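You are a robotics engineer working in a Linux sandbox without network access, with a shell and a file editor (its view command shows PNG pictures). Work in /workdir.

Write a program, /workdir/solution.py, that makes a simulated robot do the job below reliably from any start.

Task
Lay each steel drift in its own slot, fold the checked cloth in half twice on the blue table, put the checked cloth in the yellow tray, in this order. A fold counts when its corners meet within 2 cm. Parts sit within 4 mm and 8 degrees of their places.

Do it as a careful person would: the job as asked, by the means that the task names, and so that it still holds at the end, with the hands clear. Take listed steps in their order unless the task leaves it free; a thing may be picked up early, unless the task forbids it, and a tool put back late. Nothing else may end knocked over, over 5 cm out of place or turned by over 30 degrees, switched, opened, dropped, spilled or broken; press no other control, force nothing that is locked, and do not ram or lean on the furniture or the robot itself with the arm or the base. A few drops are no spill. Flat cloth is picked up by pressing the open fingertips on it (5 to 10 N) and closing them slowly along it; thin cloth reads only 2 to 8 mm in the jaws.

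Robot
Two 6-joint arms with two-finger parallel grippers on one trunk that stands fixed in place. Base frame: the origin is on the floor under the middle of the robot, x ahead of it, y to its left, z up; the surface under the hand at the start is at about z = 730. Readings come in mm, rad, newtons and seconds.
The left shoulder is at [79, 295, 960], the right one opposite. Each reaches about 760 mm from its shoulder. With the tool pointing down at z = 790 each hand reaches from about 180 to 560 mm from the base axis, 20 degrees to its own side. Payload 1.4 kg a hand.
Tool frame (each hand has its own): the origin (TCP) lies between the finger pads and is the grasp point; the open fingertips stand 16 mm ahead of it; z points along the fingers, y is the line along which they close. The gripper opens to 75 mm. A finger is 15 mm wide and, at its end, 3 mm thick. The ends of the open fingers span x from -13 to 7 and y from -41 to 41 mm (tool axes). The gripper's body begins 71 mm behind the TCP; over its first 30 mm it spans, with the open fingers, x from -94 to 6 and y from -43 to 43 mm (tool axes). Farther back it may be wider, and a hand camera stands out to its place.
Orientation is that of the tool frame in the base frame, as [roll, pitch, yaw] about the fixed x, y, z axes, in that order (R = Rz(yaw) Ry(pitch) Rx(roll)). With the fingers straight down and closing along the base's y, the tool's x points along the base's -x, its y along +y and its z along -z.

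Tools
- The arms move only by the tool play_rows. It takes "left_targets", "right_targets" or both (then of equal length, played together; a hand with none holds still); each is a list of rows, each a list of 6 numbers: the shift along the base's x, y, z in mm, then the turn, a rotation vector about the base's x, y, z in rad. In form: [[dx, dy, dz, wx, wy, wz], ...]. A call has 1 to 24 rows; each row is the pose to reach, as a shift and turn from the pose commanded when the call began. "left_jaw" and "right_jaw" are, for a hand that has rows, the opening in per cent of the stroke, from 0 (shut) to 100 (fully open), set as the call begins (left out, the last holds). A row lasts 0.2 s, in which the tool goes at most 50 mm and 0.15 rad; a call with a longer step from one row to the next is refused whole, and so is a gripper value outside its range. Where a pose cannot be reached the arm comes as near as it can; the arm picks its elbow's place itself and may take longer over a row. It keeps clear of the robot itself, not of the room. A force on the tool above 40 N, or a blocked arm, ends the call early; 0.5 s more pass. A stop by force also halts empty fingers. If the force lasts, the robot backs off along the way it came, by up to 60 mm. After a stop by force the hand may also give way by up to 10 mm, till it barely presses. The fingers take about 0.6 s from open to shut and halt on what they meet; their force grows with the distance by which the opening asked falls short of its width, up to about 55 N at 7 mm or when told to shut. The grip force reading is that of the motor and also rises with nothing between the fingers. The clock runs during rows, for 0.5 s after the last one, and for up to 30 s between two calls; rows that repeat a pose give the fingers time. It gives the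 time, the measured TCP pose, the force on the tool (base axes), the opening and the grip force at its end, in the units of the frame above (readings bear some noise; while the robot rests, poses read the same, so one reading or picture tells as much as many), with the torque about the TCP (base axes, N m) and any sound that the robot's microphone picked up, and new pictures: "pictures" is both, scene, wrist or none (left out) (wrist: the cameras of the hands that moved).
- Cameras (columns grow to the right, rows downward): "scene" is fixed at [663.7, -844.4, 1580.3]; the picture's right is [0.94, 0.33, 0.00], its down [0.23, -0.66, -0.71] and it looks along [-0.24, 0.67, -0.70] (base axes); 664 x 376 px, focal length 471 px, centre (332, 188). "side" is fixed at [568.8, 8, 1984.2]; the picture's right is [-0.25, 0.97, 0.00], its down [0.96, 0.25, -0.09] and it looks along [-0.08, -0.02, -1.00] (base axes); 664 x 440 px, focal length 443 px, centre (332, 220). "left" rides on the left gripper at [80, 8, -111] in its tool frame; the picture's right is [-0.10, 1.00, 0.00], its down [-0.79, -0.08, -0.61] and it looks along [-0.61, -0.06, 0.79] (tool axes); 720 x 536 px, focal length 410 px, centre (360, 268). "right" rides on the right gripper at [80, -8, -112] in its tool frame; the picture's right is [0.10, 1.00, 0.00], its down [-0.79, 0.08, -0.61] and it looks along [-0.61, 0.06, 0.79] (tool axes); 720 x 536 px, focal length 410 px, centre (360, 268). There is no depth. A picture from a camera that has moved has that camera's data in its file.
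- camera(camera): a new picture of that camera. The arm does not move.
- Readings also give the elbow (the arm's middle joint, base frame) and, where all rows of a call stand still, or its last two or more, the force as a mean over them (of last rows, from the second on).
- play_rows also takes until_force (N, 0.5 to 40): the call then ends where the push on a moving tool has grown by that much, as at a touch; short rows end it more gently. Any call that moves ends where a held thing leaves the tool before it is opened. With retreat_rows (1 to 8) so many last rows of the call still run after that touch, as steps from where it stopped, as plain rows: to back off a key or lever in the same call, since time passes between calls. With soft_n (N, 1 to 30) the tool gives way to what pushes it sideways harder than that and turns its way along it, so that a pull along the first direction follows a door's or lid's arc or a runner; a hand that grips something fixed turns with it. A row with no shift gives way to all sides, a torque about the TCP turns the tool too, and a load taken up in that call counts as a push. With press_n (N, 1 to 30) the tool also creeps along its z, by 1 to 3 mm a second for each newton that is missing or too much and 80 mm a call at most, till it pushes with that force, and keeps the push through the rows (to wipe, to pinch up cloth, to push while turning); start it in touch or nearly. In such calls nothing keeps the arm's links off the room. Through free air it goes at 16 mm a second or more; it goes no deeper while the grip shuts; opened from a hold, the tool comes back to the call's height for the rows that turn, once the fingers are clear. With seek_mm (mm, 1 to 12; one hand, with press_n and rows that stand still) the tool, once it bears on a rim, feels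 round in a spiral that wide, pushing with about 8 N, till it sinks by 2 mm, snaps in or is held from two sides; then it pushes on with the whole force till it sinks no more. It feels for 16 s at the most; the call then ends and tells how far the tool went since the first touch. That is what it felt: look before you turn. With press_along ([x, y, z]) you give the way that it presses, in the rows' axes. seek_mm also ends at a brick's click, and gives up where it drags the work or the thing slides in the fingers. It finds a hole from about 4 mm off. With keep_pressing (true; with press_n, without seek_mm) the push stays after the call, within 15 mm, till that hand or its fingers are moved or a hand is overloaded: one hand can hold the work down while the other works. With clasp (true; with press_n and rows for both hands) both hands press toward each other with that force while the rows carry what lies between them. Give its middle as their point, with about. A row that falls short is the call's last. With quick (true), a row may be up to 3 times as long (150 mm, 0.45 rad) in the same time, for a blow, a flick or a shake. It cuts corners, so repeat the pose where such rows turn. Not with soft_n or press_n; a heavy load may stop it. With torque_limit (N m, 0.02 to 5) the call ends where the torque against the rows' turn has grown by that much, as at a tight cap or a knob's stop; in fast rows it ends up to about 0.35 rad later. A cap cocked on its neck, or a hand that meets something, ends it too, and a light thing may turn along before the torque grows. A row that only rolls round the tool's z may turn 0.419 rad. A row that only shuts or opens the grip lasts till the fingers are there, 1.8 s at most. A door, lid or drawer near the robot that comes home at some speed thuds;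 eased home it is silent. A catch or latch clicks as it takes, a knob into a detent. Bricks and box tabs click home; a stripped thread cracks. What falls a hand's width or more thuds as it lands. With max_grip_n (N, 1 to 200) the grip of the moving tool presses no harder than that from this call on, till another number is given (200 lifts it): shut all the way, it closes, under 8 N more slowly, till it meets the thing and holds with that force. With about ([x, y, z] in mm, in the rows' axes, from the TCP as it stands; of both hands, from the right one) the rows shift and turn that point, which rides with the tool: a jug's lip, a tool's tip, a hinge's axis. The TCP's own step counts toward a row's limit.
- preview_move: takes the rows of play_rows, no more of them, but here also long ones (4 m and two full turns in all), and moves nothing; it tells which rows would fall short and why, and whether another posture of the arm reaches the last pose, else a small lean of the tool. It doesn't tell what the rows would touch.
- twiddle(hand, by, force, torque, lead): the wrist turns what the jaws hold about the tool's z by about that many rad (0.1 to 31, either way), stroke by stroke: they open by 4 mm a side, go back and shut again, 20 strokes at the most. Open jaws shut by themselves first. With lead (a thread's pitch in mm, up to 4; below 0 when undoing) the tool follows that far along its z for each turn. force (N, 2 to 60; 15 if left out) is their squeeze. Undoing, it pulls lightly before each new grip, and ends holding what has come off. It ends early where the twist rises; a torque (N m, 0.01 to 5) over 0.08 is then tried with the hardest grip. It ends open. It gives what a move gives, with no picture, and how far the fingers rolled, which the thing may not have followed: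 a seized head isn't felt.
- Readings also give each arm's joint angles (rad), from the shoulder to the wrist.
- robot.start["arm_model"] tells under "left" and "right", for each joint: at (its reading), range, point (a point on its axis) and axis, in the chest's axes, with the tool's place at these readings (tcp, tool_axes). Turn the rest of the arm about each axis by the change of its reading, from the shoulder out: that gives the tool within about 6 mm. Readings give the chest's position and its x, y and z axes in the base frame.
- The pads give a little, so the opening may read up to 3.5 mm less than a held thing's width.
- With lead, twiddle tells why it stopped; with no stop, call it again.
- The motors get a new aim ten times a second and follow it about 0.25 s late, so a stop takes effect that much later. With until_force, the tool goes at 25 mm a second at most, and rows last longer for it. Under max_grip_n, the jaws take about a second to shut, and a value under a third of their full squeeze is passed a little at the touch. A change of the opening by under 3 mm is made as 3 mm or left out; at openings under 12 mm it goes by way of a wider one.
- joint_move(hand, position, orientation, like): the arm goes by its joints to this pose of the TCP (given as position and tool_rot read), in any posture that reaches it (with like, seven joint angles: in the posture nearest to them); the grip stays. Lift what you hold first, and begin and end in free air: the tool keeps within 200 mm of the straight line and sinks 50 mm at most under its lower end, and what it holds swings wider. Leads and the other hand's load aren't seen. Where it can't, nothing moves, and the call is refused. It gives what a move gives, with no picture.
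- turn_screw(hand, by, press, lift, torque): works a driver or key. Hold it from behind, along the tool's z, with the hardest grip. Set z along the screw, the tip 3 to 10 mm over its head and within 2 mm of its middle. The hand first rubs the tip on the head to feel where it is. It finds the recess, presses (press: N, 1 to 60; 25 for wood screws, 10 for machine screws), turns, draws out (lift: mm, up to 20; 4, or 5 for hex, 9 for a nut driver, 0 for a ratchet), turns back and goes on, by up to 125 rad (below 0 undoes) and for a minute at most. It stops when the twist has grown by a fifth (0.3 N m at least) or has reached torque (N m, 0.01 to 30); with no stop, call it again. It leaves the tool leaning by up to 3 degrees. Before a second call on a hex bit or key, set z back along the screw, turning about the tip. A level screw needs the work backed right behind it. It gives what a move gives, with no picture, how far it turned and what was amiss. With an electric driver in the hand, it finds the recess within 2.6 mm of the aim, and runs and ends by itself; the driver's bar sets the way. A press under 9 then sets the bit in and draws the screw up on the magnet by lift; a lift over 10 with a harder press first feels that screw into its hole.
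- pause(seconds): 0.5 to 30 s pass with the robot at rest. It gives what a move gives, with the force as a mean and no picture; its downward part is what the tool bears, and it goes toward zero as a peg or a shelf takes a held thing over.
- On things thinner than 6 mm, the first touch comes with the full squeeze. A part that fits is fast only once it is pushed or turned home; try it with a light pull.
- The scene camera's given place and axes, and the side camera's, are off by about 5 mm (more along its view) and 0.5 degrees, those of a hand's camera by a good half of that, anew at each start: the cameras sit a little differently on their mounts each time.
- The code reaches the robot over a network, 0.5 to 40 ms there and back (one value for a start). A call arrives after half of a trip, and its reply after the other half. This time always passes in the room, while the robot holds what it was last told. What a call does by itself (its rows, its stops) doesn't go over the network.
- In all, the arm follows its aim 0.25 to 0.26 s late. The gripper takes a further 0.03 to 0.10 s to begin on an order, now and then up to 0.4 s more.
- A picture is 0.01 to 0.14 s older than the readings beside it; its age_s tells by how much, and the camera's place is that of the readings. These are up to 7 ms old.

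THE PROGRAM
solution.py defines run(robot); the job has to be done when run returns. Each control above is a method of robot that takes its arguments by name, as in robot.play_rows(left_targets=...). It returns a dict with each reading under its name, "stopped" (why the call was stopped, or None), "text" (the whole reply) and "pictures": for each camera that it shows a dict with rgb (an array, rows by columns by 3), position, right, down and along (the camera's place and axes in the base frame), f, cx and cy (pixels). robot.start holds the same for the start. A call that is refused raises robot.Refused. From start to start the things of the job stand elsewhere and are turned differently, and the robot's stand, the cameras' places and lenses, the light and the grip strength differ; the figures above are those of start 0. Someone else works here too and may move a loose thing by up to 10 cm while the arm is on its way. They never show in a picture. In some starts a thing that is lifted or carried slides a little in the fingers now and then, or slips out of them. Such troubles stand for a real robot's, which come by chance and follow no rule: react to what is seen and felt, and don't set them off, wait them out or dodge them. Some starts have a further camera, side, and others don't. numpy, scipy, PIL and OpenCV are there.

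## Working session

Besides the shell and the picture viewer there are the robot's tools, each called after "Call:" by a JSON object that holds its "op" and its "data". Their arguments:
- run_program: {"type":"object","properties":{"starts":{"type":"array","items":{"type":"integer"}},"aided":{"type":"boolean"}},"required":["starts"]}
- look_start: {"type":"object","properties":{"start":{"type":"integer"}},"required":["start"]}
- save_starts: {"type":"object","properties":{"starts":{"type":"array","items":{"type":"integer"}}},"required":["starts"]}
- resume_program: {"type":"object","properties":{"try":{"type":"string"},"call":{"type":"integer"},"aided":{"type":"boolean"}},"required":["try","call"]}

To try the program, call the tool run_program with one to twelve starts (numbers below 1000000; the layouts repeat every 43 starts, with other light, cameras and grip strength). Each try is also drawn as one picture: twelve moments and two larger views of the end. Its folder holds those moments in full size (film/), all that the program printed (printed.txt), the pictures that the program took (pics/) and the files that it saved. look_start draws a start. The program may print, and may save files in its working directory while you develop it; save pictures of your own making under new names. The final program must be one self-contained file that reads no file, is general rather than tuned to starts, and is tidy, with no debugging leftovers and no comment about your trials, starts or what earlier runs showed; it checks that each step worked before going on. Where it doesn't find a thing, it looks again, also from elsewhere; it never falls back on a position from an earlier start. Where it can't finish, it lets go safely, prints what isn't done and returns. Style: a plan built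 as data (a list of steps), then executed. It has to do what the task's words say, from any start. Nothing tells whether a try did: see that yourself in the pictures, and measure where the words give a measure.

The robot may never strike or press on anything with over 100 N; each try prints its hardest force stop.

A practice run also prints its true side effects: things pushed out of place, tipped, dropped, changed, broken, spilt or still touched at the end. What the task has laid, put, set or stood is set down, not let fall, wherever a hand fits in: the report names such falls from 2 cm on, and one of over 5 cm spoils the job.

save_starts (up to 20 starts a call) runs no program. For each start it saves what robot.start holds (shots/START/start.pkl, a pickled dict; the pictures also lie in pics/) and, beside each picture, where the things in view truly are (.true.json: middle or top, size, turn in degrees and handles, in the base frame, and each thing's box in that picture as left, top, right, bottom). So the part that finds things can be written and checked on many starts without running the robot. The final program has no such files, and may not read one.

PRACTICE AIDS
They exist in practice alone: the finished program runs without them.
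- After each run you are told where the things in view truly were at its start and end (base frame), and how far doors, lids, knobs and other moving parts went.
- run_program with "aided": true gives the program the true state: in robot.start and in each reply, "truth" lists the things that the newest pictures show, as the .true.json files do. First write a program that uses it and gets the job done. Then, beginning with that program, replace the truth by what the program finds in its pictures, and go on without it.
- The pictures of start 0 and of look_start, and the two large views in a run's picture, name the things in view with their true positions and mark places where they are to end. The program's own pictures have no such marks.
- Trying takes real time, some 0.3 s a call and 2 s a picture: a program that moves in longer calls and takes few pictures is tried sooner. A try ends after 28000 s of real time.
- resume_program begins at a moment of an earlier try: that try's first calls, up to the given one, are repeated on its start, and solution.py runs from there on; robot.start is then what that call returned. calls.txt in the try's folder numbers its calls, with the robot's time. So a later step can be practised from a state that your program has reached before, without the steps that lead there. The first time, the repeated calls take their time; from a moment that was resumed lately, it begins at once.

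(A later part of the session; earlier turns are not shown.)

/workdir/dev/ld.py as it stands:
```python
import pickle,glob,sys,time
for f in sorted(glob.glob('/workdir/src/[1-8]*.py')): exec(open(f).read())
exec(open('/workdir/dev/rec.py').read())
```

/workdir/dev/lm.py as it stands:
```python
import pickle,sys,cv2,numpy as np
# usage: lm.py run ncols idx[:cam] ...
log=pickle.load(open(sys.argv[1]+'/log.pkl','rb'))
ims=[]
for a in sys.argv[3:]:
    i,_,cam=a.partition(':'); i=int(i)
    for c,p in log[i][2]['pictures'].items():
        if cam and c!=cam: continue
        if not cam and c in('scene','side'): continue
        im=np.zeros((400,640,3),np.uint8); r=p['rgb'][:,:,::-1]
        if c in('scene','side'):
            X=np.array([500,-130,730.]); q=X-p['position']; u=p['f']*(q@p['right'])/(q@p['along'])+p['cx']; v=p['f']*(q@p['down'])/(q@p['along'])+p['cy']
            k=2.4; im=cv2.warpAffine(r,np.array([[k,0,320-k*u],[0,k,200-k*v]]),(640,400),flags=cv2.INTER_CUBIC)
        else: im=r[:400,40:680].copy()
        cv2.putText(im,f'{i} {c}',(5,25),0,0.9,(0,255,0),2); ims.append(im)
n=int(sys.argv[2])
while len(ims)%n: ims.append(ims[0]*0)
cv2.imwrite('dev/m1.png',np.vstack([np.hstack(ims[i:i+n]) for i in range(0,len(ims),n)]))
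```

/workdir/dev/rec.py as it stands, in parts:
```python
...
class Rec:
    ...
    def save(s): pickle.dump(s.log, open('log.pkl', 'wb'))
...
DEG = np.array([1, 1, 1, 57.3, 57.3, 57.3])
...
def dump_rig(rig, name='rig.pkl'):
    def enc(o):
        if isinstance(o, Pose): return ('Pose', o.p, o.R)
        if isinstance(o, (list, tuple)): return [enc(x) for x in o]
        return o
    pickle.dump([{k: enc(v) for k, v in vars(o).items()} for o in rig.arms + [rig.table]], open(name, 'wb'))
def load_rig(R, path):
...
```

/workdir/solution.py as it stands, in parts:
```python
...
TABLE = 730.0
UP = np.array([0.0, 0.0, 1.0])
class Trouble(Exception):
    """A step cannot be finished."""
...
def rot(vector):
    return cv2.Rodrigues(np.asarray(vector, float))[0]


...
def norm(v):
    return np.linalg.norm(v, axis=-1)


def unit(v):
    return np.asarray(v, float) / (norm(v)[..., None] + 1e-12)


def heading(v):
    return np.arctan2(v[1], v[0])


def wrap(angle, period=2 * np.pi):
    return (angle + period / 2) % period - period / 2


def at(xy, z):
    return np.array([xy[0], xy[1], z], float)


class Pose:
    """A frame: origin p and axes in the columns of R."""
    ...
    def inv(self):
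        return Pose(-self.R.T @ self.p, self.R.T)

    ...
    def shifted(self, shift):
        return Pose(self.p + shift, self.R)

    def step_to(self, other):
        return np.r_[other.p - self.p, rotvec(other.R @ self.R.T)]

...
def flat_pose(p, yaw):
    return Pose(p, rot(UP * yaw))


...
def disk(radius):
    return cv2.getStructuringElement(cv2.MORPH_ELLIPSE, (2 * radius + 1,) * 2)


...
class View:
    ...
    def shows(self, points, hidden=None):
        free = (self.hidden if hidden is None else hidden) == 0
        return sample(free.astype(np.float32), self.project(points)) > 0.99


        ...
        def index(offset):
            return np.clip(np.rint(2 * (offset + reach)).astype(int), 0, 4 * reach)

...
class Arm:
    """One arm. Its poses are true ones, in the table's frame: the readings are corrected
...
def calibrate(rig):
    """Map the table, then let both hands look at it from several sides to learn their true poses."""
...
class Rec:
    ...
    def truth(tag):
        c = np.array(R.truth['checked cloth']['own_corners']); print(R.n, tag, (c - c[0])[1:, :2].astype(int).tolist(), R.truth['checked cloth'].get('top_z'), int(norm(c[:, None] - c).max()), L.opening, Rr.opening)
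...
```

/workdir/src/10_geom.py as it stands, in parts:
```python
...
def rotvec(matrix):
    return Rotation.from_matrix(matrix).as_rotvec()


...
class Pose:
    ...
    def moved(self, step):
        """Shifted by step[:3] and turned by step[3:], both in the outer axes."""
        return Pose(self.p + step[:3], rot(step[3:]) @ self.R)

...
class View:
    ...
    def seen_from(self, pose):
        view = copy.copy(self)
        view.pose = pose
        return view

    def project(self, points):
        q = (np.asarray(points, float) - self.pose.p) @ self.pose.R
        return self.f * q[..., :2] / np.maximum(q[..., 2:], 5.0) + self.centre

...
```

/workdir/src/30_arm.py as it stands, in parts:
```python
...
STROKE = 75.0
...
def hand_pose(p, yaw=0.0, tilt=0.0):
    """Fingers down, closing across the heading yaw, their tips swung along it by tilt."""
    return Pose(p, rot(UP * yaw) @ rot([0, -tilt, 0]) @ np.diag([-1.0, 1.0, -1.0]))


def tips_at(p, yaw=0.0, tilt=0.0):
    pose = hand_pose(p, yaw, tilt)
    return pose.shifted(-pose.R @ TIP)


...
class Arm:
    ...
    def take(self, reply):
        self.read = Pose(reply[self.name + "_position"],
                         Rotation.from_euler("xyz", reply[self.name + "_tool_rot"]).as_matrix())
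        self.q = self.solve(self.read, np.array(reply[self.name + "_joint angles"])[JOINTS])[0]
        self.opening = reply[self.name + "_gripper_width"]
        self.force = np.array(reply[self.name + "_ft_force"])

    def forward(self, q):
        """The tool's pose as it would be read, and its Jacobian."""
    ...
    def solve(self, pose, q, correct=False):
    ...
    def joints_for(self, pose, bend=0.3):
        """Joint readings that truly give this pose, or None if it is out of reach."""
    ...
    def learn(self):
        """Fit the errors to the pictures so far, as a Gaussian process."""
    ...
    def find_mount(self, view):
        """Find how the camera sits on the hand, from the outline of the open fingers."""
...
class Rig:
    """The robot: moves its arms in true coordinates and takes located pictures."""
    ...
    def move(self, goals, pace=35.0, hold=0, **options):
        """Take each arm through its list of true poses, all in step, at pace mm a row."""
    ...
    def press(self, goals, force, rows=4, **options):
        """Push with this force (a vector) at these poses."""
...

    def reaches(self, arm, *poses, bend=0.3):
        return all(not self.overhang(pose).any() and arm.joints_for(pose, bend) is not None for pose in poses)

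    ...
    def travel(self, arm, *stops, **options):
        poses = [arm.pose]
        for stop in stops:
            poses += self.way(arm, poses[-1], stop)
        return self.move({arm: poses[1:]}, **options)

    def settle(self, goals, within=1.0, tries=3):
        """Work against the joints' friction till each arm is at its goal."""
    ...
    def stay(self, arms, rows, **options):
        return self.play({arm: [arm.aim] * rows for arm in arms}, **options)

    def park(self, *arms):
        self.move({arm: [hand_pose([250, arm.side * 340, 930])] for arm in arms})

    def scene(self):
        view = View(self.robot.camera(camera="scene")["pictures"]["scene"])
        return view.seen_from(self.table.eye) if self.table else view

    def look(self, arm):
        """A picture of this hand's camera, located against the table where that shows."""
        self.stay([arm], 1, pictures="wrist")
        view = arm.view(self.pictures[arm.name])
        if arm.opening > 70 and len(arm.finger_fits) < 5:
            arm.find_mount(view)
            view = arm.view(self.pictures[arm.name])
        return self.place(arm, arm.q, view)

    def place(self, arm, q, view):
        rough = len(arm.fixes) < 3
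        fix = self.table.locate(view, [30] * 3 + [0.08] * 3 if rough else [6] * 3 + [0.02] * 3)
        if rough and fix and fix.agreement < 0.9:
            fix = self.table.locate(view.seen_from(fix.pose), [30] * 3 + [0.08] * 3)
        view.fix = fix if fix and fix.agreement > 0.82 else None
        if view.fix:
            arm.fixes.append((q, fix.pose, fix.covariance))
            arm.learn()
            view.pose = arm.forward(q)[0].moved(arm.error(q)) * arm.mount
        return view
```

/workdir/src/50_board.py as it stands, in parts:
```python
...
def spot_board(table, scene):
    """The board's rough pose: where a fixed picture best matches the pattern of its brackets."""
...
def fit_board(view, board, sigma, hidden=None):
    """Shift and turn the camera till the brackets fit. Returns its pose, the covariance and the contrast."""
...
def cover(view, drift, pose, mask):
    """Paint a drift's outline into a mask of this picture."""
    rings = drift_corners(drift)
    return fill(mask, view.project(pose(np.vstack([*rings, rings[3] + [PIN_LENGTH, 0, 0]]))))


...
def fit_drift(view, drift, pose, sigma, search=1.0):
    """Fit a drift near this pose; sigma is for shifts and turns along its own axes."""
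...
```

```bash
cd /workdir; python3 - <<'E'
s=open('src/30_arm.py').read()
old=s[s.index('    def look(self, arm):'):s.index('    def place(self')]
new='''    def snap(self, arm):
        self.stay([arm], 1, pictures="wrist")
        return arm.view(self.pictures[arm.name])

    def look(self, arm):
        """A picture of this hand's camera, located against the table where that shows."""
        view = self.snap(arm)
        if arm.opening > 70 and len(arm.finger_fits) < 5:
            arm.find_mount(view)
            view = arm.view(self.pictures[arm.name])
        return self.place(arm, arm.q, view)

    def look_at(self, arm, target, focus, yaws=(0.0, -0.5, 0.5, -1.0, 1.0)):
        """Look with the target at the point focus of the tool's frame. None if no such pose is in reach."""
        for tilts in ((0.1, 0.0, 0.2, -0.1), (0.3, -0.2, 0.4, -0.3, 0.5)):
            for yaw in yaws:
                for tilt in tilts:
                    pose = hand_pose(target, yaw, tilt)
                    pose = pose.shifted(-pose.R @ focus)
                    if self.reaches(arm, pose):
                        self.travel(arm, pose, jaw=STROKE)
                        return self.look(arm)
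        return None

'''
s=s.replace(old,new)
open('src/30_arm.py','w').write(s)
E
cat > src/55_drifts.py <<'E'


# ---------------------------------------------------------------- handling the drifts

NEAR_FOCUS, FAR_FOCUS = np.array([-24.0, 0, 94]), np.array([-45.0, 0, 220])
CARRY = TABLE + 42


def half_height(pose):
    """How far a level drift at this pose reaches below its axis."""
    return HEX_CORNER * abs(np.sin(np.arange(3) * np.pi / 3 + np.arctan2(pose.R[2, 1], pose.R[2, 2]))).max()


def aligned(hand, held, centre, axis):
    """The hand pose nearest to this one that puts the held drift's middle at centre, along the line axis."""
    now = (hand * held).R[:, 0]
    turn = np.cross(now, axis * np.sign(now @ axis))
    R = rot(unit(turn) * np.arcsin(norm(turn))) @ hand.R
    return Pose(centre - R @ held.p, R)


class Workbench:
    """The board and the drifts, worked by the left hand."""

    def __init__(self, rig):
        self.rig, self.arm = rig, rig.left
        self.loose, self.laid = {}, []
        self.board = self.find_board()

    def find_board(self):
        for _ in range(3):
            self.rig.park(*self.rig.arms)
            board = spot_board(self.rig.table, self.rig.scene())[1]
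            view = self.rig.look_at(self.arm, board.p, np.array([-40.0, 0, 150]))
            if view:
                camera, _, contrast = fit_board(view, board, [6, 6, 0.5, 0.001, 0.001, 0.03])
                if contrast > 0.6:
                    board = view.pose * camera.inv() * board
                    return flat_pose(at(board.p, SLOT_FLOOR), board.yaw)
        raise Trouble("the board with the slots is not to be seen")

    def slot(self, drift):
        return self.board * flat_pose([0, drift.slot, HEX_FLAT], 0)

    def survey(self, shift=0.0):
        table = self.rig.table
        corner = np.array([table.near_corner[0], table.far_corner[1]])
        views = [self.rig.look_at(self.arm, at(corner + spot + shift, TABLE), FAR_FOCUS)
                 for spot in np.array([(200, -170), (60, -160), (60, -320), (200, -330)])]
        return [view for view in views if view]

    def slot_tilts(self, drift):
        """Tilts of the hand with which it reaches this drift's slot."""
        slot = self.slot(drift)
        return [tilt for tilt in np.arange(0.2, 0.72, 0.05)
                if self.rig.reaches(self.arm, *(tips_at(slot.p + UP * z, wrap(slot.yaw, np.pi), tilt)
                                                for z in (-5, 25)), bend=0.45)][:3]

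    def grasp(self, pose, tilts, skews=(0.0,)):
        """A hand pose that takes a drift lying at this pose."""
        point = pose([-6, 0, 0])
        for skew in skews:
            for tilt in tilts:
                low = max(point[2] - HEX_FLAT, TABLE) + 1 + 6 * abs(np.sin(tilt))
                for yaw in sorted(wrap(pose.yaw + skew + np.array([0, np.pi])), key=abs):
                    hand = tips_at(at(point, low), yaw, tilt)
                    if self.rig.reaches(self.arm, hand, hand.shifted(UP * 45)):
                        return hand
        return None

    def pick(self, seen, hand):
        """Take the drift and lift it. Returns its pose in the hand, or None."""
        rig, arm = self.rig, self.arm
        rig.travel(arm, hand.shifted(UP * 45), hand.shifted(UP * 22), jaw=40, hold=1)
        rig.settle({arm: hand.shifted(UP * 22)}, 1.5, 2)
        if rig.move({arm: [hand]}, pace=8, hold=1):
            return None
        rig.settle({arm: hand}, 1.2, 2)
        rig.stay([arm], 5, jaw=0, max_grip_n=200)
        held = arm.pose.inv() * seen.pose
        held = aligned(held, Pose([0, 0, 0], np.eye(3)), held.p * [1, 0, 1], unit(held.R[:, 0] * [1, 0, 1]))
        if self.holds():
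            arm.load = 0.018 * (seen.drift.length - 26)
            rig.move({arm: [hand.shifted(UP * max(CARRY - seen.pose.p[2] + HEX_FLAT, 22))]}, pace=15)
        return held if self.holds() else None

    def holds(self):
        return 9 < self.arm.opening < 24

    def let_go(self):
        self.arm.load = 0.0
        self.rig.move({self.arm: [self.arm.pose]}, jaw=32, hold=4)
        self.rig.move({self.arm: [self.arm.pose.shifted(UP * 35)]}, pace=12)

    def feel_out(self, view, drift, held, search):
        """The held drift as this picture shows it, in the hand's frame."""
        hand = self.arm.pose
        seen = max((fit_drift(view, drift, hand * held * Pose([0, 0, 0], rot([roll, 0, 0])),
                              [3, 0.5, 1.5, 0.1, 0.04, 0.01], search) for roll in (0, np.pi / 6)),
                   key=lambda sighting: sighting.contrast)
        return seen._replace(pose=hand.inv() * seen.pose)

    def insert(self, drift, held):
        """Carry the held drift to its slot and seat it there."""
        rig, arm, slot = self.rig, self.arm, self.slot(drift)
        hand = flat_pose([0, 0, 0], wrap(slot.yaw, np.pi) - heading(-arm.pose.R[:, 0])) * arm.pose

        def goal(lift, along=0.0):
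            centre = slot([along, 0, lift + half_height(hand * held) - HEX_FLAT])
            return aligned(hand, held, centre, slot.R[:, 0])

        rig.travel(arm, goal(CARRY - SLOT_FLOOR), pace=25, hold=1)
        for turn in range(5):
            if not self.holds():
                return
            view = rig.snap(arm)
            seen = self.feel_out(view, drift, held, 1.0)
            held = seen.pose
            hidden = cv2.dilate(cover(view, drift, arm.pose * held, view.hidden.copy()), disk(4))
            for other in self.laid:
                cover(view, other, self.slot(other), hidden)
            camera, _, contrast = fit_board(view, self.board, [2.5, 2.5, 2, 0.008, 0.008, 0.008], hidden)
            slot = view.pose * camera.inv() * self.slot(drift)
            miss = slot.inv()((arm.pose * held)([[-drift.length / 2, 0, 0], [drift.length / 2, 0, 0]]))
            dbg('ins', round(seen.contrast, 2), round(contrast, 2), miss.mean(0), miss[1, 1:] - miss[0, 1:], held.p, arm.opening)
            if turn and abs(miss[:, 0].mean()) < 1 and abs(miss[:, 1]).max() < 1.5:
                break
            rig.move({arm: [goal(12)]}, pace=8, hold=1)
            rig.settle({arm: goal(12)}, 0.7, 2)
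        rig.move({arm: [goal(0)]}, pace=3, hold=1)
        dbg('down', goal(0).step_to(arm.pose) * DEG)
        for push in (0, 2.5, -2.5, 0):
            rig.press({arm: goal(0)}, slot.R @ [push, 0, -2.5], rows=3)
            dbg('push', goal(0).step_to(arm.pose) * DEG)
        self.let_go()
E
cat >> dev/rec.py <<'E'
DBG = []
def dbg(*a):
    DBG.append(' '.join(str(np.round(x, 2) if isinstance(x, (float, np.floating)) else np.round(x, 1) if isinstance(x, np.ndarray) else x) for x in (REC[0].n if REC else 0,) + a))
    open('dbg.txt', 'a').write(DBG[-1] + '\n')
REC = []
def run(robot):
    R = Rec(robot); REC.append(R)
    try: go(R)
    finally: R.save()
E
cat > dev/e14.py <<'E'
def go(R):
    rig = Rig(R); calibrate(rig); dump_rig(rig); B = Workbench(rig); dbg('board', B.board.p, B.board.yaw)
    B.survey(); dbg('surveyed'); dump_rig(rig, 'rig2.pkl')
    for d in DRIFTS[::-1]:
        t = R.truth[d.name + ' drift']; pose = flat_pose(at(t['centre'], TABLE + HEX_FLAT), np.radians(t['yaw']))
        hand = B.grasp(pose, B.slot_tilts(d))
        if hand is None: dbg('skip', d.name); continue
        y = heading(-hand.R[:, 0])
        view = rig.look_at(B.arm, pose.p, NEAR_FOCUS, [y, y - .5, y + .5]); dump_rig(rig, f'rig_{R.n}.pkl')
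        t = R.truth[d.name + ' drift']; pose = flat_pose(at(t['centre'], TABLE + HEX_FLAT), np.radians(t['yaw']))
        seen = max((fit_drift(view, d, pose * flat_pose([0, 0, 0], f), [9, 3, 0.5, 0.01, 0.005, 0.05]) for f in (0, np.pi)), key=lambda s: s.contrast)
        dbg('hover', d.name, seen.contrast, seen.whole, pose.step_to(seen.pose) * DEG)
        hand = B.grasp(seen.pose, B.slot_tilts(d))
        if hand is None: dbg('skip', d.name); continue
        held = B.pick(seen, hand); dbg('picked', B.arm.opening, (B.arm.pose.p - hand.p))
        if held is None: B.let_go(); continue
        B.insert(d, held); B.laid.append(d)
        rig.look_at(B.arm, B.slot(d).p, NEAR_FOCUS); t = R.truth[d.name + ' drift']; dbg('result', d.name, np.array(t['centre']) - B.slot(d).p, t['yaw'], t['tilt'], t['foot_top_z'])
E
cat > mk.sh <<'E'
#!/bin/bash
cd /workdir; cat src/[1-6]*.py dev/rec.py $1 > solution.py; python3 -m py_compile solution.py
E
chmod +x mk.sh; ./mk.sh dev/e14.py
```

```text
(no output)
```

Call:
{"op": "run_program", "data": {"starts": [0], "aided": true}}

```text
start 0: the program crashed; ended at 83 s after 49 calls; force stops 0; side effects: pu long is still touched; picture: runs/019_start0/film.png
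truly, at the start (base frame, mm): long drift middle [384.0, 187.0, 738.0], turned 103.0 degrees; medium drift middle [362.0, 377.0, 738.0], turned -97.0 degrees; short drift middle [303.0, 168.0, 738.0], turned 123.0 degrees; stubby drift middle [432.0, 330.0, 738.0], turned -136.0 degrees; tiny drift middle [458.0, 145.0, 738.0], turned -45.0 degrees; checked cloth middle [493.0, -95.0, 731.0], its own corners [[316.0, 38.0, 731.0], [361.0, -270.0, 731.0], [673.0, -228.0, 731.0], [628.0, 84.0, 731.0]], 100% lying open; blue table top [545.0, -15.0, 730.0], turned -90.0 degrees; yellow tray top [422.0, -390.0, 734.0], turned -96.0 degrees; yellow tray middle [422.0, -390.0, 745.0], turned -96.0 degrees
truly, at the end (base frame, mm): long drift middle [583.0, 337.0, 765.0], turned 180.0 degrees; medium drift middle [362.0, 377.0, 738.0], turned -97.0 degrees; short drift middle [303.0, 168.0, 738.0], turned 123.0 degrees; stubby drift middle [432.0, 330.0, 738.0], turned -136.0 degrees; tiny drift middle [458.0, 145.0, 738.0], turned -45.0 degrees; checked cloth middle [493.0, -95.0, 731.0], its own corners [[316.0, 38.0, 731.0], [361.0, -270.0, 731.0], [673.0, -228.0, 731.0], [628.0, 84.0, 731.0]], 100% lying open; blue table top [545.0, -15.0, 730.0], turned -90.0 degrees; yellow tray top [422.0, -390.0, 734.0], turned -96.0 degrees; yellow tray middle [422.0, -390.0, 745.0], turned -96.0 degrees
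Traceback (most recent call last):
  File "solution.py", line 1116, in run
    try: go(R)
         ~~^^^
  File "solution.py", line 1134, in go
    B.insert(d, held); B.laid.append(d)
    ~~~~~~~~^^^^^^^^^
  File "solution.py", line 1000, in insert
    rig.move({arm: [goal(12)]}, pace=8, hold=1)
    ~~~~~~~~^^^^^^^^^^^^^^^^^^^^^^^^^^^^^^^^^^^
  File "solution.py", line 561, in move
    raise Trouble(f"a pose is out of the {arm.name} arm's reach")
<run_path>.Trouble: a pose is out of the left arm's reach
```

```bash
cd /workdir; cat runs/019_start0/dbg.txt; python3 - <<'E'
import pickle
log=pickle.load(open('runs/019_start0/log.pkl','rb'))
print([(i,list(o['pictures'])) for i,(n,k,o) in enumerate(log) if o['pictures']])
E
python3 dev/lm.py runs/019_start0 2 34 42 45 48 2>&1
```

```text
26 board [583.4 236.7 745.3] -0.0
34 surveyed
36 hover long 0.64 True [ 3.7 -2.4 -0.3  0.4 -0.1 -0.2]
43 picked 17.1 [-0.5 -0.6 41.8]
45 ins 0.55 0.17 [-13.7  -2.7   6.3] [-0.2  9.6] [5.1 0.3 8.1] 17.1
49 ins 0.58 0.74 [ 2.   1.7 12.2] [ 0.8 -3.4] [4.8 0.1 8.5] 17.1
[(0, ['scene', 'right', 'left', 'side']), (2, ['scene']), (4, ['left']), (6, ['left']), (8, ['left']), (10, ['left']), (12, ['left']), (15, ['right']), (17, ['right']), (19, ['right']), (21, ['right']), (24, ['scene']), (26, ['left']), (28, ['left']), (30, ['left']), (32, ['left']), (34, ['left']), (36, ['left']), (45, ['left']), (49, ['left'])]
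```

```bash
cd /workdir; python3 dev/lm.py runs/019_start0 2 30 36 45 49 2>&1
```

```text
(no output)
```

View /workdir/dev/m1.png

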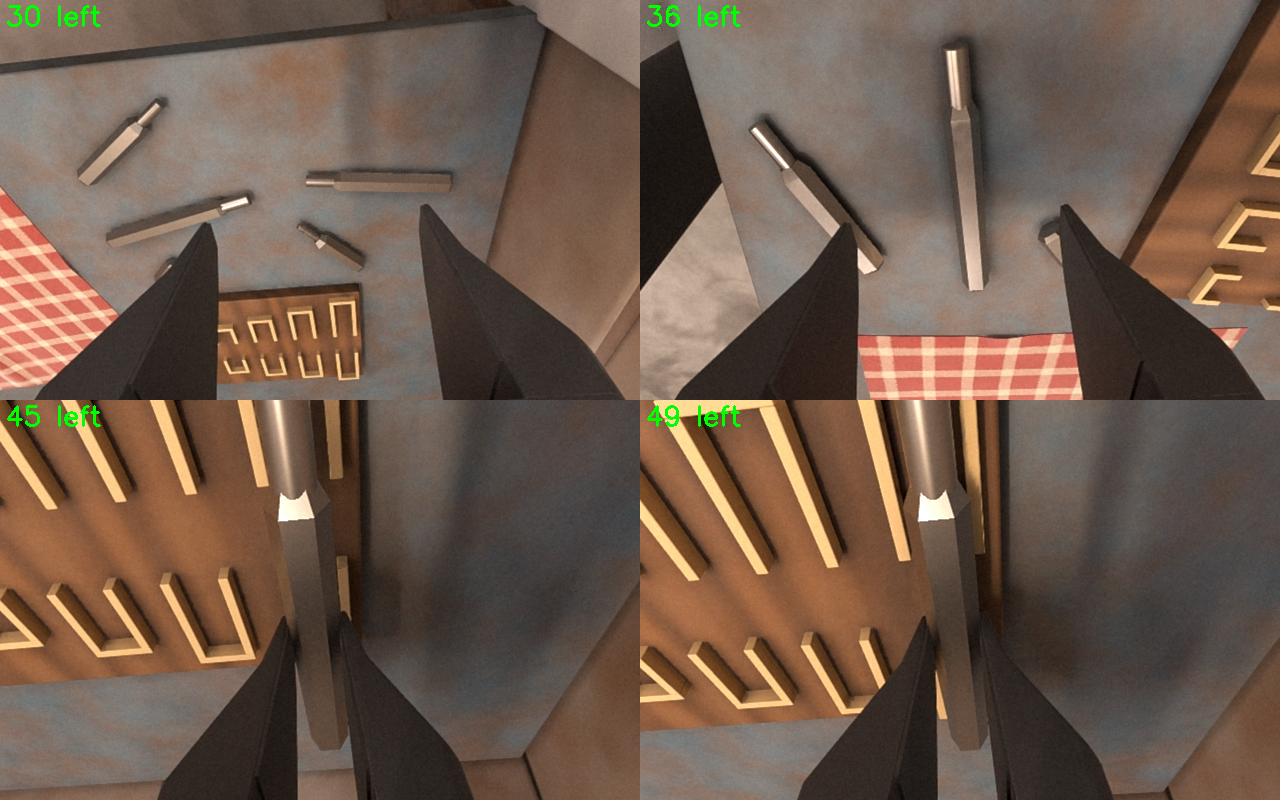

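```bash
cd /workdir; cat > dev/replay.py <<'E'
# replay a logged run: calls are answered from the log, as long as names match
class Replay:
    def __init__(s, run): s.log=pickle.load(open(run+'/log.pkl','rb')); s.start=s.log[0][2]; s.i=0; s.Refused=RuntimeError
    def __getattr__(s,name):
        def f(**k):
            s.i+=1
            if s.i>=len(s.log) or s.log[s.i][0]!=name: raise StopIteration(f'log ends/diverges at {s.i}')
            return s.log[s.i][2]
        return f
def draw(view, segs, im, col=(0,255,0)):
    for a,b in view.project(segs): cv2.line(im,tuple(np.rint(a*8).astype(int)),tuple(np.rint(b*8).astype(int)),col,1,cv2.LINE_AA,3)
E
cat > dev/t24.py <<'E'
exec(open('dev/ld.py').read()); exec(open('dev/replay.py').read())
run='runs/019_start0'; log=pickle.load(open(run+'/log.pkl','rb')); rig=load_rig(None,run+'/rig_36.pkl'); a=rig.left
board=flat_pose([583.4,236.7,745.3],0); ims=[]
for i in range(43,50):
    a.take(log[i][2]); print(i,a.pose.p,a.q,np.degrees(rotvec(a.pose.R@hand_pose([0,0,0]).R.T)),a.force, len(log[i][1]['left_targets']))
for i in (45,49):
    a.take(log[i][2]); v=a.view(log[i][2]['pictures']['left']); im=v.rgb[:,:,::-1].copy(); draw(v,board(BRACKET_EDGES),im,(0,0,255))
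    hid=v.hidden.copy(); hid[:, 300:410]=1
    for sg in ([2.5,2.5,2,.008,.008,.008],[4,4,4,.02,.02,.02]):
        cam,cov,c=fit_board(v,board,sg,hid); print(c,v.pose.step_to(cam)*DEG)
    draw(v.seen_from(cam),board(BRACKET_EDGES),im); ims.append(im[:400])
cv2.imwrite('dev/m1.png',np.hstack(ims))
E
python3 dev/t24.py
```

```text
43 [387.82 181.26 789.63] [ 0.35  0.53  1.94  0.62  1.4  -0.97] [ -8.07  -9.5  -76.92] [ 1.5 -0.2 -3.8] 4
44 [578.05 333.22 783.52] [-0.07  1.42  0.28  1.31  1.55 -0.06] [-0.35 -9.8  -0.1 ] [-0.6 -0.1 -2. ] 16
45 [577.13 333.18 770.81] [-0.07  1.47  0.24  1.32  1.55 -0.06] [-0.41 -9.18 -0.11] [ 1.   0.1 -3.2] 1
46 [592.63 335.08 781.42] [-0.07  1.39  0.36  1.21  1.55 -0.06] [ -0.48 -13.37  -0.2 ] [ 1.1  0.1 -1.7] 3
47 [601.33 337.13 790.1 ] [-0.08  1.33  0.45  1.13  1.55 -0.06] [ -0.05 -16.15  -0.22] [ 3.  -0.2 -2.6] 2
48 [594.28 336.8  777.24] [-0.08  1.38  0.39  1.18  1.55 -0.06] [ -0.19 -13.77  -0.23] [ 1.3  0.6 -3.5] 2
49 [593.59 336.79 776.5 ] [-0.08  1.39  0.38  1.18  1.55 -0.06] [ -0.19 -13.54  -0.23] [ 1.6  0.7 -2.1] 1
0.16531928 [-2.82 -4.77 -2.47 -0.2   0.65  0.71]
0.17515266 [-6.59  5.97  7.64 -2.   -0.64 -2.35]
0.7342042 [-5.16 -1.95 -0.68 -0.12  0.29 -0.09]
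0.7340739 [-5.16 -1.95 -0.68 -0.12  0.29 -0.09]
```

View /workdir/dev/m1.png

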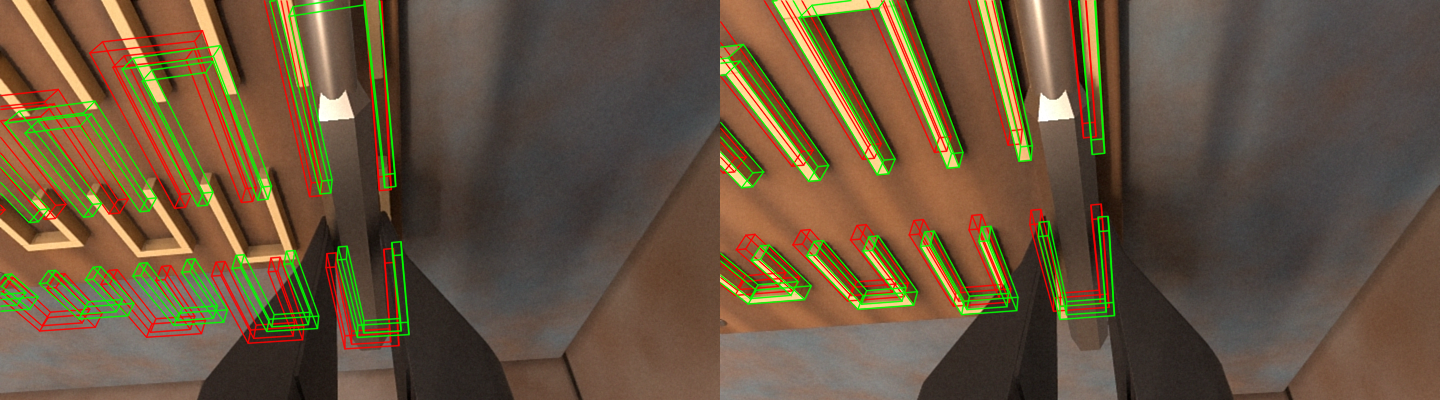

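```bash
cd /workdir; cat runs/019_start0/printed.txt | head; python3 - <<'E'
import pickle,numpy as np
np.set_printoptions(suppress=True,precision=2,linewidth=200)
log=pickle.load(open('runs/019_start0/log.pkl','rb'))
for i in (43,44,45,46,47):
    o=log[i][2]; print(i,o['time_s'],o['left_position'],o['left_joint angles'],np.array(log[i][1]['left_targets'])[-1], o['text'][:100].replace('\n',' '))
print(log[45][2]['pictures']['left']['age_s'], log[45][2]['pictures']['left']['position'])
print(np.array(log[44][1]['left_targets']))
E
```

```text
Traceback (most recent call last):
  File "solution.py", line 1116, in run
    try: go(R)
         ~~^^^
  File "solution.py", line 1134, in go
    B.insert(d, held); B.laid.append(d)
43 74.1 [383.6, 189.2, 788.7] [0.351, 0.531, 0.0, 1.937, 0.62, 1.398, -0.972] [ 5.55 -1.98 54.23 -0.01 -0.03  0.  ] time_s: 74.1 left_position: [383.6, 189.2, 788.7] left_tool_rot: [-3.089, 0.175, 1.819] left_ft_forc
44 78.0 [576.5, 336.1, 782.7] [-0.07, 1.415, 0.0, 0.293, 1.311, 1.552, -0.059] [196.01 150.15  -4.95   0.03   0.01   1.35] time_s: 78.0 left_position: [576.5, 336.1, 782.7] left_tool_rot: [-3.131, 0.124, -3.129] left_ft_for
45 78.8 [575.5, 336.1, 770.0] [-0.07, 1.443, 0.0, 0.286, 1.299, 1.552, -0.059] [ 0.  0.  0. -0.  0. -0.] time_s: 78.8 left_position: [575.5, 336.1, 770.0] left_tool_rot: [-3.13, 0.113, -3.129] left_ft_forc
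46 80.1 [591.2, 337.9, 779.9] [-0.075, 1.391, 0.0, 0.354, 1.211, 1.545, -0.063] [ 7.9   2.21 -4.03 -0.01 -0.04 -0.01] time_s: 80.1 left_position: [591.2, 337.9, 779.9] left_tool_rot: [-3.128, 0.187, -3.13] left_ft_forc
47 81.2 [600.0, 339.9, 788.1] [-0.075, 1.335, 0.0, 0.435, 1.138, 1.548, -0.063] [ 8.62  2.53  8.6   0.01 -0.04  0.  ] time_s: 81.2 left_position: [600.0, 339.9, 788.1] left_tool_rot: [-3.135, 0.236, -3.131] left_ft_for
0.019 [483.2 343.6 870.8]
[[ 12.43   9.95  -2.17   0.01   0.01   0.09]
 [ 24.34  20.62  -4.65   0.02   0.02   0.18]
 [ 35.69  31.98  -7.45   0.03   0.03   0.27]
 [ 49.49  41.2   -7.14   0.03   0.03   0.36]
 [ 62.75  51.16  -7.02   0.03   0.03   0.45]
 [ 75.42  61.85  -7.08   0.04   0.03   0.54]
 [ 89.52  71.04  -6.68   0.04   0.03   0.63]
 [102.88  80.92  -6.5    0.04   0.03   0.72]
 [115.44  91.44  -6.54   0.04   0.03   0.81]
 [130.2  100.51  -6.02   0.04   0.02   0.9 ]
 [143.66 110.2   -5.79   0.04   0.02   0.99]
 [155.77 120.43  -5.85   0.04   0.02   1.08]
 [177.36 130.07  -4.25   0.04   0.01   1.17]
 [190.84 140.14  -3.95   0.03   0.01   1.26]
 [196.01 150.15  -4.95   0.03   0.01   1.35]
 [196.01 150.15  -4.95   0.03   0.01   1.35]]
```

```bash
cd /workdir; python3 - <<'E'
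exec(open('dev/ld.py').read())
log=pickle.load(open('runs/019_start0/log.pkl','rb')); rig=load_rig(None,'runs/019_start0/rig_36.pkl'); a=rig.left
for i in (45,49):
    print([ (t['name'],t.get('centre'),t.get('yaw'),t.get('tilt'),t.get('foot_top_z')) for t in log[i][2]['truth'] if 'long' in t['name']])
a.take(log[0][2]); aim=a.read
for i,(n,k,o) in enumerate(log[1:],1):
    if 'left_targets' in k:
        aim=aim.moved(np.array(k['left_targets'][-1])); a.take(o)
        if i>34: print(i,o['time_s'],aim.p,aim.step_to(a.read)*DEG, a.solve(aim,a.q)[0]-a.q, o['left_elbow'])
print(log[45][2]['text'])
E
```

```text
[('long drift', [597.0, 336.0, 784.0], 180.0, 3, [773.0, 796.0])]
[('long drift', [583.0, 337.0, 765.0], 180.0, 2, [755.0, 776.0])]
35 63.8 [372.34 227.9  830.64] [-1.04 -0.6  -1.54  0.38  0.36  0.22] [-0.   -0.01  0.   -0.   -0.   -0.01] [179.9, 263.0, 1202.0]
36 64.6 [372.34 227.9  830.64] [-1.04 -0.5  -1.54  0.38  0.36  0.22] [-0.   -0.01  0.   -0.   -0.   -0.01] [179.9, 263.0, 1202.0]
37 66.4 [379.75 189.38 764.25] [ 2.35  1.42  2.55  0.07 -0.65 -0.07] [ 0.    0.01 -0.    0.   -0.    0.01] [214.0, 244.0, 1181.2]
38 67.3 [386.34 186.58 773.55] [-3.34  3.42 -5.95  0.43  0.79 -0.06] [ 0.   -0.01 -0.01  0.   -0.    0.01] [214.0, 244.0, 1181.2]
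39 68.3 [387.56 187.31 774.9 ] [-3.56  2.49 -6.1   0.13  1.   -0.1 ] [ 0.   -0.02 -0.01  0.    0.    0.01] [214.0, 244.2, 1182.1]
40 70.0 [379.43 190.16 742.4 ] [ 2.77 -0.66  4.3  -0.3  -0.54  0.06] [ 0.    0.01  0.   -0.    0.    0.  ] [225.0, 239.0, 1173.2]
41 71.0 [385.01 189.73 744.  ] [-2.01  0.17  2.1   0.08  0.01  0.04] [-0.    0.01 -0.01 -0.   -0.   -0.  ] [226.1, 239.0, 1173.0]
42 72.7 [385.01 189.73 744.  ] [-1.51  0.27  1.8   0.21 -0.01  0.05] [-0.    0.01 -0.01 -0.   -0.   -0.  ] [226.1, 239.1, 1172.0]
43 74.1 [390.56 187.75 798.23] [-6.96  1.45 -9.53  0.56  1.73 -0.02] [-0.   -0.02 -0.01  0.    0.   -0.  ] [203.9, 247.2, 1188.0]
44 78.0 [586.57 337.9  793.28] [-10.07  -1.8  -10.58  -0.24   2.72  -0.49] [-0.   -0.01 -0.02 -0.02  0.    0.01] [339.9, 320.0, 1000.9]
45 78.8 [586.57 337.9  793.28] [-11.07  -1.8  -23.28  -0.31   3.35  -0.49] [-0.   -0.04 -0.02 -0.    0.    0.01] [341.0, 320.0, 992.9]
46 80.1 [594.46 340.11 789.25] [-3.26 -2.21 -9.35 -0.05  1.31  0.09] [-0.   -0.04  0.05 -0.03 -0.   -0.01] [339.1, 321.1, 1007.2]
47 81.2 [603.08 342.64 797.84] [-3.08 -2.74 -9.74 -0.28  0.82  0.04] [-0.    0.   -0.05  0.03  0.   -0.  ] [336.2, 320.9, 1022.0]
48 82.1 [597.18 341.7  784.78] [-4.38 -2.1  -9.18 -0.17  1.2   0.04] [-0.   -0.   -0.03  0.01  0.   -0.  ] [338.9, 320.8, 1008.1]
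49 82.9 [597.18 341.7  784.78] [-5.08 -2.1  -9.88 -0.18  1.43  0.04] [-0.   -0.01 -0.02  0.    0.   -0.  ] [338.9, 320.9, 1009.1]
time_s: 78.8
left_position: [575.5, 336.1, 770.0]
left_tool_rot: [-3.13, 0.113, -3.129]
left_ft_force: [1.0, 0.1, -3.2]
left_mean force: [1.31, 0.14, -3.45]
left_wrist_torque: [-0.02, 0.08, -0.01]
left_gripper_width: 17.1
left_finger_force: 55.1
left_joint angles: [-0.07, 1.443, 0.0, 0.286, 1.299, 1.552, -0.059]
left_elbow: [341.0, 320.0, 992.9]
right_position: [246.8, -342.1, 930.6]
right_tool_rot: [-3.124, 0.002, -3.127]
right_ft_force: [-0.3, 0.2, 0.4]
right_mean force: [-0.51, 0.6, -0.16]
right_wrist_torque: [-0.03, 0.0, 0.01]
right_gripper_width: 75.0
right_finger_force: 0.0
right_joint angles: [-0.166, -0.127, 0.0, 2.142, 1.122, 1.587, -0.18]
right_elbow: [46.2, -298.0, 1222.1]
left joints allow a turn about the tool's z of: [1.92, -2.094]
chest position: [-0.2, 0.0, 960.0]
chest axes: [[1.0, 0.0, 0.0], [0.0, 1.0, 0.0], [0.0, 0.0, 1.0]]
```

```bash
cd /workdir; python3 - <<'E'
exec(open('dev/ld.py').read())
rig=load_rig(None,'runs/019_start0/rig_36.pkl'); a=rig.left; a.fixes=[]; a.learn()
for p in [(534,290),(584,290),(584,94),(634,386),(634,290),(634,144),(634,94)]:
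    print(p,[(lambda q: None if q is None else round(q[2],2))(a.joints_for(tips_at([p[0]+6,p[1],772],0,t),.1)) for t in np.arange(.2,.8,.1)])
E
```

```text
(534, 290) [np.float64(1.2), np.float64(1.4), np.float64(1.57), np.float64(1.73), np.float64(1.87), np.float64(1.99), np.float64(2.1)]
(584, 290) [np.float64(0.61), np.float64(0.98), np.float64(1.22), np.float64(1.41), np.float64(1.58), np.float64(1.73), np.float64(1.85)]
(584, 94) [None, None, np.float64(0.78), np.float64(1.06), np.float64(1.26), np.float64(1.43), np.float64(1.56)]
(634, 386) [None, None, np.float64(0.5), np.float64(0.92), np.float64(1.17), np.float64(1.36), np.float64(1.51)]
(634, 290) [None, None, np.float64(0.66), np.float64(1.0), np.float64(1.23), np.float64(1.41), np.float64(1.56)]
(634, 144) [None, None, None, np.float64(0.7), np.float64(1.01), np.float64(1.22), np.float64(1.39)]
(634, 94) [None, None, None, None, np.float64(0.8), np.float64(1.06), np.float64(1.25)]
```

```bash
cd /workdir; python3 - <<'E'
s=open('src/55_drifts.py').read()
s=s.replace('''np.arange(0.2, 0.72, 0.05)
                if self.rig.reaches(self.arm, *(tips_at(slot.p + UP * z, wrap(slot.yaw, np.pi), tilt)
                                                for z in (-5, 25)), bend=0.45)][:3]''','''np.arange(0.25, 0.72, 0.05)
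                if self.rig.reaches(self.arm, tips_at(slot.p + [6, 0, 20], wrap(slot.yaw, np.pi), tilt), bend=0.75)][:3]''')
s=s.replace('''        rig.travel(arm, goal(CARRY - SLOT_FLOOR), pace=25, hold=1)
''','''        rig.travel(arm, goal(CARRY - SLOT_FLOOR), pace=25, hold=2)
''')
s=s.replace('held.p, arm.opening)','held.p, arm.opening, "q3", arm.q[2], view.pose.step_to(camera) * DEG)')
open('src/55_drifts.py','w').write(s)
s=open('src/30_arm.py').read()
s=s.replace('def reaches(self, arm, *poses, bend=0.3)','def reaches(self, arm, *poses, bend=0.55)')
open('src/30_arm.py','w').write(s)
E
./mk.sh dev/e14.py
```

```text
(no output)
```

Call:
{"op": "run_program", "data": {"starts": [0,15,21], "aided": true}}

```text
start 0: the program ran to its end; ended at 231 s after 161 calls; force stops 0; side effects: none; picture: runs/020_start0/film.png
truly, at the start (base frame, mm): long drift middle [384.0, 187.0, 738.0], turned 103.0 degrees; medium drift middle [362.0, 377.0, 738.0], turned -97.0 degrees; short drift middle [303.0, 168.0, 738.0], turned 123.0 degrees; stubby drift middle [432.0, 330.0, 738.0], turned -136.0 degrees; tiny drift middle [458.0, 145.0, 738.0], turned -45.0 degrees; checked cloth middle [493.0, -95.0, 731.0], its own corners [[316.0, 38.0, 731.0], [361.0, -270.0, 731.0], [673.0, -228.0, 731.0], [628.0, 84.0, 731.0]], 100% lying open; blue table top [545.0, -15.0, 730.0], turned -90.0 degrees; yellow tray top [422.0, -390.0, 734.0], turned -96.0 degrees; yellow tray middle [422.0, -390.0, 745.0], turned -96.0 degrees
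truly, at the end (base frame, mm): long drift middle [587.0, 337.0, 757.0], turned -180.0 degrees; medium drift middle [355.0, 377.0, 738.0], turned -98.0 degrees; short drift middle [590.0, 239.0, 757.0], turned -180.0 degrees; stubby drift middle [424.0, 289.0, 738.0], turned -112.0 degrees; tiny drift middle [593.0, 143.0, 756.0], turned 0.0 degrees; checked cloth middle [493.0, -95.0, 731.0], its own corners [[316.0, 38.0, 731.0], [361.0, -270.0, 731.0], [673.0, -228.0, 731.0], [628.0, 84.0, 731.0]], 100% lying open; blue table top [545.0, -15.0, 730.0], turned -90.0 degrees; yellow tray top [422.0, -390.0, 734.0], turned -96.0 degrees; yellow tray middle [422.0, -390.0, 745.0], turned -96.0 degrees
  STOP 74 stopped in row 3 (left hand): the held thing left the tool; the commanded pose is now the measured one
  STOP 126 stopped in row 7 (left hand): the held thing left the tool; the commanded pose is now the measured one

start 15: the program ran to its end; ended at 274 s after 191 calls; force stops 0; side effects: none; picture: runs/020_start15/film.png
truly, at the start (base frame, mm): long drift middle [309.0, 207.0, 738.0], turned -90.0 degrees; medium drift middle [432.0, 151.0, 738.0], turned 84.0 degrees; short drift middle [485.0, 90.0, 738.0], turned -90.0 degrees; stubby drift middle [552.0, 370.0, 738.0], turned -169.0 degrees; tiny drift middle [386.0, 50.0, 738.0], turned -167.0 degrees; checked cloth middle [574.0, -138.0, 731.0], its own corners [[404.0, 4.0, 731.0], [435.0, -310.0, 731.0], [747.0, -280.0, 731.0], [718.0, 34.0, 731.0]], 100% lying open; blue table top [595.0, -65.0, 730.0], turned -90.0 degrees; yellow tray top [439.0, -448.0, 734.0], turned -93.0 degrees; yellow tray middle [439.0, -448.0, 745.0], turned -93.0 degrees
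truly, at the end (base frame, mm): long drift middle [637.0, 287.0, 757.0], turned 0.0 degrees; medium drift middle [631.0, 239.0, 754.0], turned 0.0 degrees; short drift middle [637.0, 189.0, 756.0], turned 0.0 degrees; stubby drift middle [641.0, 139.0, 756.0], turned -179.0 degrees; tiny drift middle [644.0, 93.0, 757.0], turned 180.0 degrees; checked cloth middle [574.0, -138.0, 731.0], its own corners [[404.0, 4.0, 731.0], [435.0, -310.0, 731.0], [747.0, -280.0, 731.0], [718.0, 34.0, 731.0]], 100% lying open; blue table top [595.0, -65.0, 730.0], turned -90.0 degrees; yellow tray top [439.0, -448.0, 734.0], turned -93.0 degrees; yellow tray middle [439.0, -448.0, 745.0], turned -93.0 degrees
truly, parts that move: door turns from 0 (shut) to 100 (open) degrees: 0 at the start, 0 to 0 on the way, 0 at the end

start 21: the program ran to its end; ended at 280 s after 198 calls; force stops 0; side effects: none; picture: runs/020_start21/film.png
truly, at the start (base frame, mm): long drift middle [411.0, 333.0, 738.0], turned -94.0 degrees; medium drift middle [276.0, 190.0, 738.0], turned 83.0 degrees; short drift middle [334.0, 220.0, 738.0], turned -89.0 degrees; stubby drift middle [289.0, 422.0, 738.0], turned -81.0 degrees; tiny drift middle [336.0, 382.0, 738.0], turned 85.0 degrees; checked cloth middle [435.0, -35.0, 731.0], its own corners [[262.0, 103.0, 731.0], [300.0, -210.0, 731.0], [612.0, -173.0, 731.0], [575.0, 141.0, 731.0]], 100% lying open; blue table top [495.0, 35.0, 730.0], turned -90.0 degrees; yellow tray top [471.0, -320.0, 734.0], turned -88.0 degrees; yellow tray middle [471.0, -320.0, 745.0], turned -88.0 degrees
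truly, at the end (base frame, mm): long drift middle [530.0, 385.0, 754.0], turned -180.0 degrees; medium drift middle [532.0, 337.0, 754.0], turned -180.0 degrees; short drift middle [574.0, 287.0, 761.0], turned 0.0 degrees; stubby drift middle [545.0, 239.0, 757.0], turned -179.0 degrees; tiny drift middle [542.0, 194.0, 756.0], turned 0.0 degrees; checked cloth middle [435.0, -35.0, 731.0], its own corners [[262.0, 103.0, 731.0], [300.0, -210.0, 731.0], [612.0, -173.0, 731.0], [575.0, 141.0, 731.0]], 100% lying open; blue table top [495.0, 35.0, 730.0], turned -90.0 degrees; yellow tray top [471.0, -320.0, 734.0], turned -88.0 degrees; yellow tray middle [471.0, -320.0, 745.0], turned -88.0 degrees
```

```bash
cd /workdir; cat runs/020_start0/dbg.txt | sed 's/  */ /g;s/\[ /[/g' | cut -c1-170
```

```text
26 board [583.2 237.3 745.3] -0.0
34 surveyed
36 hover long 0.65 True [3.6 -1.7 -0.3 0.3 -0.1 -0.1]
43 picked 17.1 [0.1 0.9 41.8]
45 ins 0.55 0.71 [-1.7 -0.8 26. ] [1.1 1.6] [5. 0.1 10.2] 17.1 q3 0.86 [-0.7 -1.4 -0.5 -0.2 0.3 -0.2]
49 ins 0.57 0.74 [-1.9 0.2 10. ] [-0.6 0.7] [5.1 0.2 10.2] 17.1 q3 0.9 [-0.7 -1.9 -0.2 -0. 0.4 -0.1]
53 ins 0.6 0.73 [-3.5 0.8 9.9] [0.1 2.5] [5.6 0.3 9.1] 17.1 q3 0.9 [-0.9 -1.3 -1. -0.3 0.5 -0.2]
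55 ins 0.56 0.74 [-0.1 0.2 12.2] [-0.8 -0.6] [5.5 0.2 9.3] 17.1 q3 0.92 [-0.7 -1.4 -0.8 -0.1 0.4 -0.2]
56 down [2.4 -1.2 5.8 0.1 -0.8 -0.3]
57 push [1.9 0.5 4.3 0.1 -0.6 -0.1]
58 push [5.1 -0.3 3.9 0.1 -1.3 -0.1]
59 push [3.2 1.2 3.4 0.1 -0.8 -0. ]
60 push [4.2 0.5 3.8 0.1 -1.1 -0. ]
64 result long [3.6 3.7 3.9] -180.0 4 [744.0, 770.0]
66 hover medium 0.55 True [3.8 -1.9 -0.2 0. 0. -0.5]
74 picked 0.0 [3.3 1.2 45.5]
78 hover short 0.6 True [4.4 -1.6 -0.1 0.2 0.1 -0.4]
86 picked 17.1 [-0.3 0.6 41.4]
88 ins 0.61 0.76 [-2.5 -1.8 28.1] [-0. 1.1] [5.1 -0. 10.5] 17.1 q3 0.85 [-0.4 -1.7 0.2 -0. 0.2 -0.2]
92 ins 0.66 0.75 [-1.6 1.4 8.3] [0.5 0.7] [5. 0.1 10.7] 17.1 q3 0.89 [-0.5 -1.4 -0.4 0. 0.3 -0.2]
96 ins 0.63 0.76 [-0.5 1.7 10.8] [-0.4 -0. ] [4.9 0.1 10.8] 17.1 q3 0.9 [0.2 0.5 -0.1 -0. 0.2 0. ]
100 ins 0.62 0.77 [2.7 -0.8 13.8] [-0.1 -0.9] [5.1 0.1 10.4] 17.1 q3 0.87 [-0.2 0.5 0. 0. 0.2 0. ]
104 ins 0.69 0.76 [-8.2 -0.8 11.2] [0.3 10.4] [8.8 0.1 7.4] 17.1 q3 0.89 [-0.7 0.2 0.1 0.1 0.2 0.1]
108 down [2. -0.2 4.4 0.3 -0.7 0.1]
109 push [1.6 0.4 4.3 0.3 -0.5 0.2]
110 push [6.5 0.4 5.3 0. -1.5 0.1]
111 push [2.8 -0.8 4. 0.1 -0.8 -0. ]
112 push [3.4 -0.3 4. -0. -0.8 -0. ]
116 result short [6.8 1.7 3.9] -180.0 7 [743.0, 771.0]
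118 hover stubby 0.59 True [3.6 -2.7 -0. -0.1 -0. 0.4]
125 picked 16.7 [-0.9 0.4 40.9]
128 result stubby [-159.1 99.7 -15.1] -112.0 60 [726.0, 749.0]
130 hover tiny 0.62 True [3.4 -1.6 0.1 0. -0. 0.7]
138 picked 16.7 [0.2 0.1 41. ]
140 ins 0.59 0.81 [-4. -2.7 27.3] [-0.6 -0.6] [-7.6 0.1 13. ] 16.7 q3 1.04 [-0.7 -1.8 0. -0.1 0.2 -0.3]
144 ins 0.66 0.77 [-1.3 0.9 10. ] [0.1 0.4] [-7.2 0.1 11.8] 16.7 q3 1.05 [-0.7 -1.5 -0.1 -0.1 0.3 -0.2]
148 ins 0.64 0.78 [-2.7 1.4 11.1] [0.3 1. ] [-7. 0.2 10.2] 16.7 q3 1.02 [-0.7 -1.4 -0.3 -0.1 0.2 -0.3]
152 ins 0.65 0.79 [-0.5 -0.3 11. ] [-0.2 -0.8] [-7. 0.2 10.7] 16.7 q3 0.94 [-0.7 -2. -0.3 -0.1 0.1 -0.2]
153 down [3.4 -0.8 6.2 -0. -0.5 0.1]
154 push [3.3 -1.5 5.1 -0.1 -0.9 0. ]
155 push [9. -0.7 4.9 -0.1 -1.9 0.4]
156 push [6.7 -3.3 4.2 -0.3 -1.7 -0.2]
157 push [7.7 -2.4 5. -0.3 -2.1 0. ]
161 result tiny [10. 1.7 2.9] 0.0 3 [746.0, 765.0]
```

```bash
cd /workdir; cat > dev/fr.py <<'E'
exec(open('dev/ld.py').read())
def table(run):
    log=pickle.load(open(run+'/log.pkl','rb')); a=Arm('left',log[0][2]); aim=a.read; rows=[]; qc=a.q
    for i,(n,k,o) in enumerate(log[1:],1):
        if 'left_targets' not in k: continue
        aim=aim.moved(np.array(k['left_targets'][-1])); q0=a.q; a.take(o); qc0=qc; qc=a.solve(aim,a.q)[0]
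        if o['stopped'] or 'out of reach' in o['text']: aim=a.read; qc=a.q; continue
        rows.append(dict(i=i,q=a.q,dq=a.q-q0,lag=qc-a.q,dc=qc-qc0,held=9<a.opening<24,z=a.read.p[2],J=a.forward(a.q)[1],n=len(k['left_targets']),F=a.force))
    return rows
E
cat > dev/t25.py <<'E'
exec(open('dev/fr.py').read())
W=np.full((3*260,6*260,3),255,np.uint8)
for r,run in enumerate(['runs/020_start0','runs/020_start15','runs/020_start21']):
    T=table(run)
    for j in range(6):
        x0,y0=j*260+130,r*260+130
        cv2.line(W,(x0-125,y0),(x0+125,y0),(200,200,200)); cv2.line(W,(x0,y0-125),(x0,y0+125),(200,200,200))
        for g in(-.02,-.01,.01,.02): cv2.line(W,(x0-125,int(y0-g*4000)),(x0+125,int(y0-g*4000)),(230,230,230))
        for t in T:
            if t['held'] and t['z']<764: continue
            cv2.circle(W,(int(x0+np.clip(np.arcsinh(t['dq'][j]/.002)*20,-120,120)),int(y0-np.clip(t['lag'][j]*4000,-125,125))),2,(0,0,255) if t['held'] else (255,0,0),-1)
cv2.imwrite('dev/m1.png',W)
E
python3 dev/t25.py
```

```text
(no output)
```

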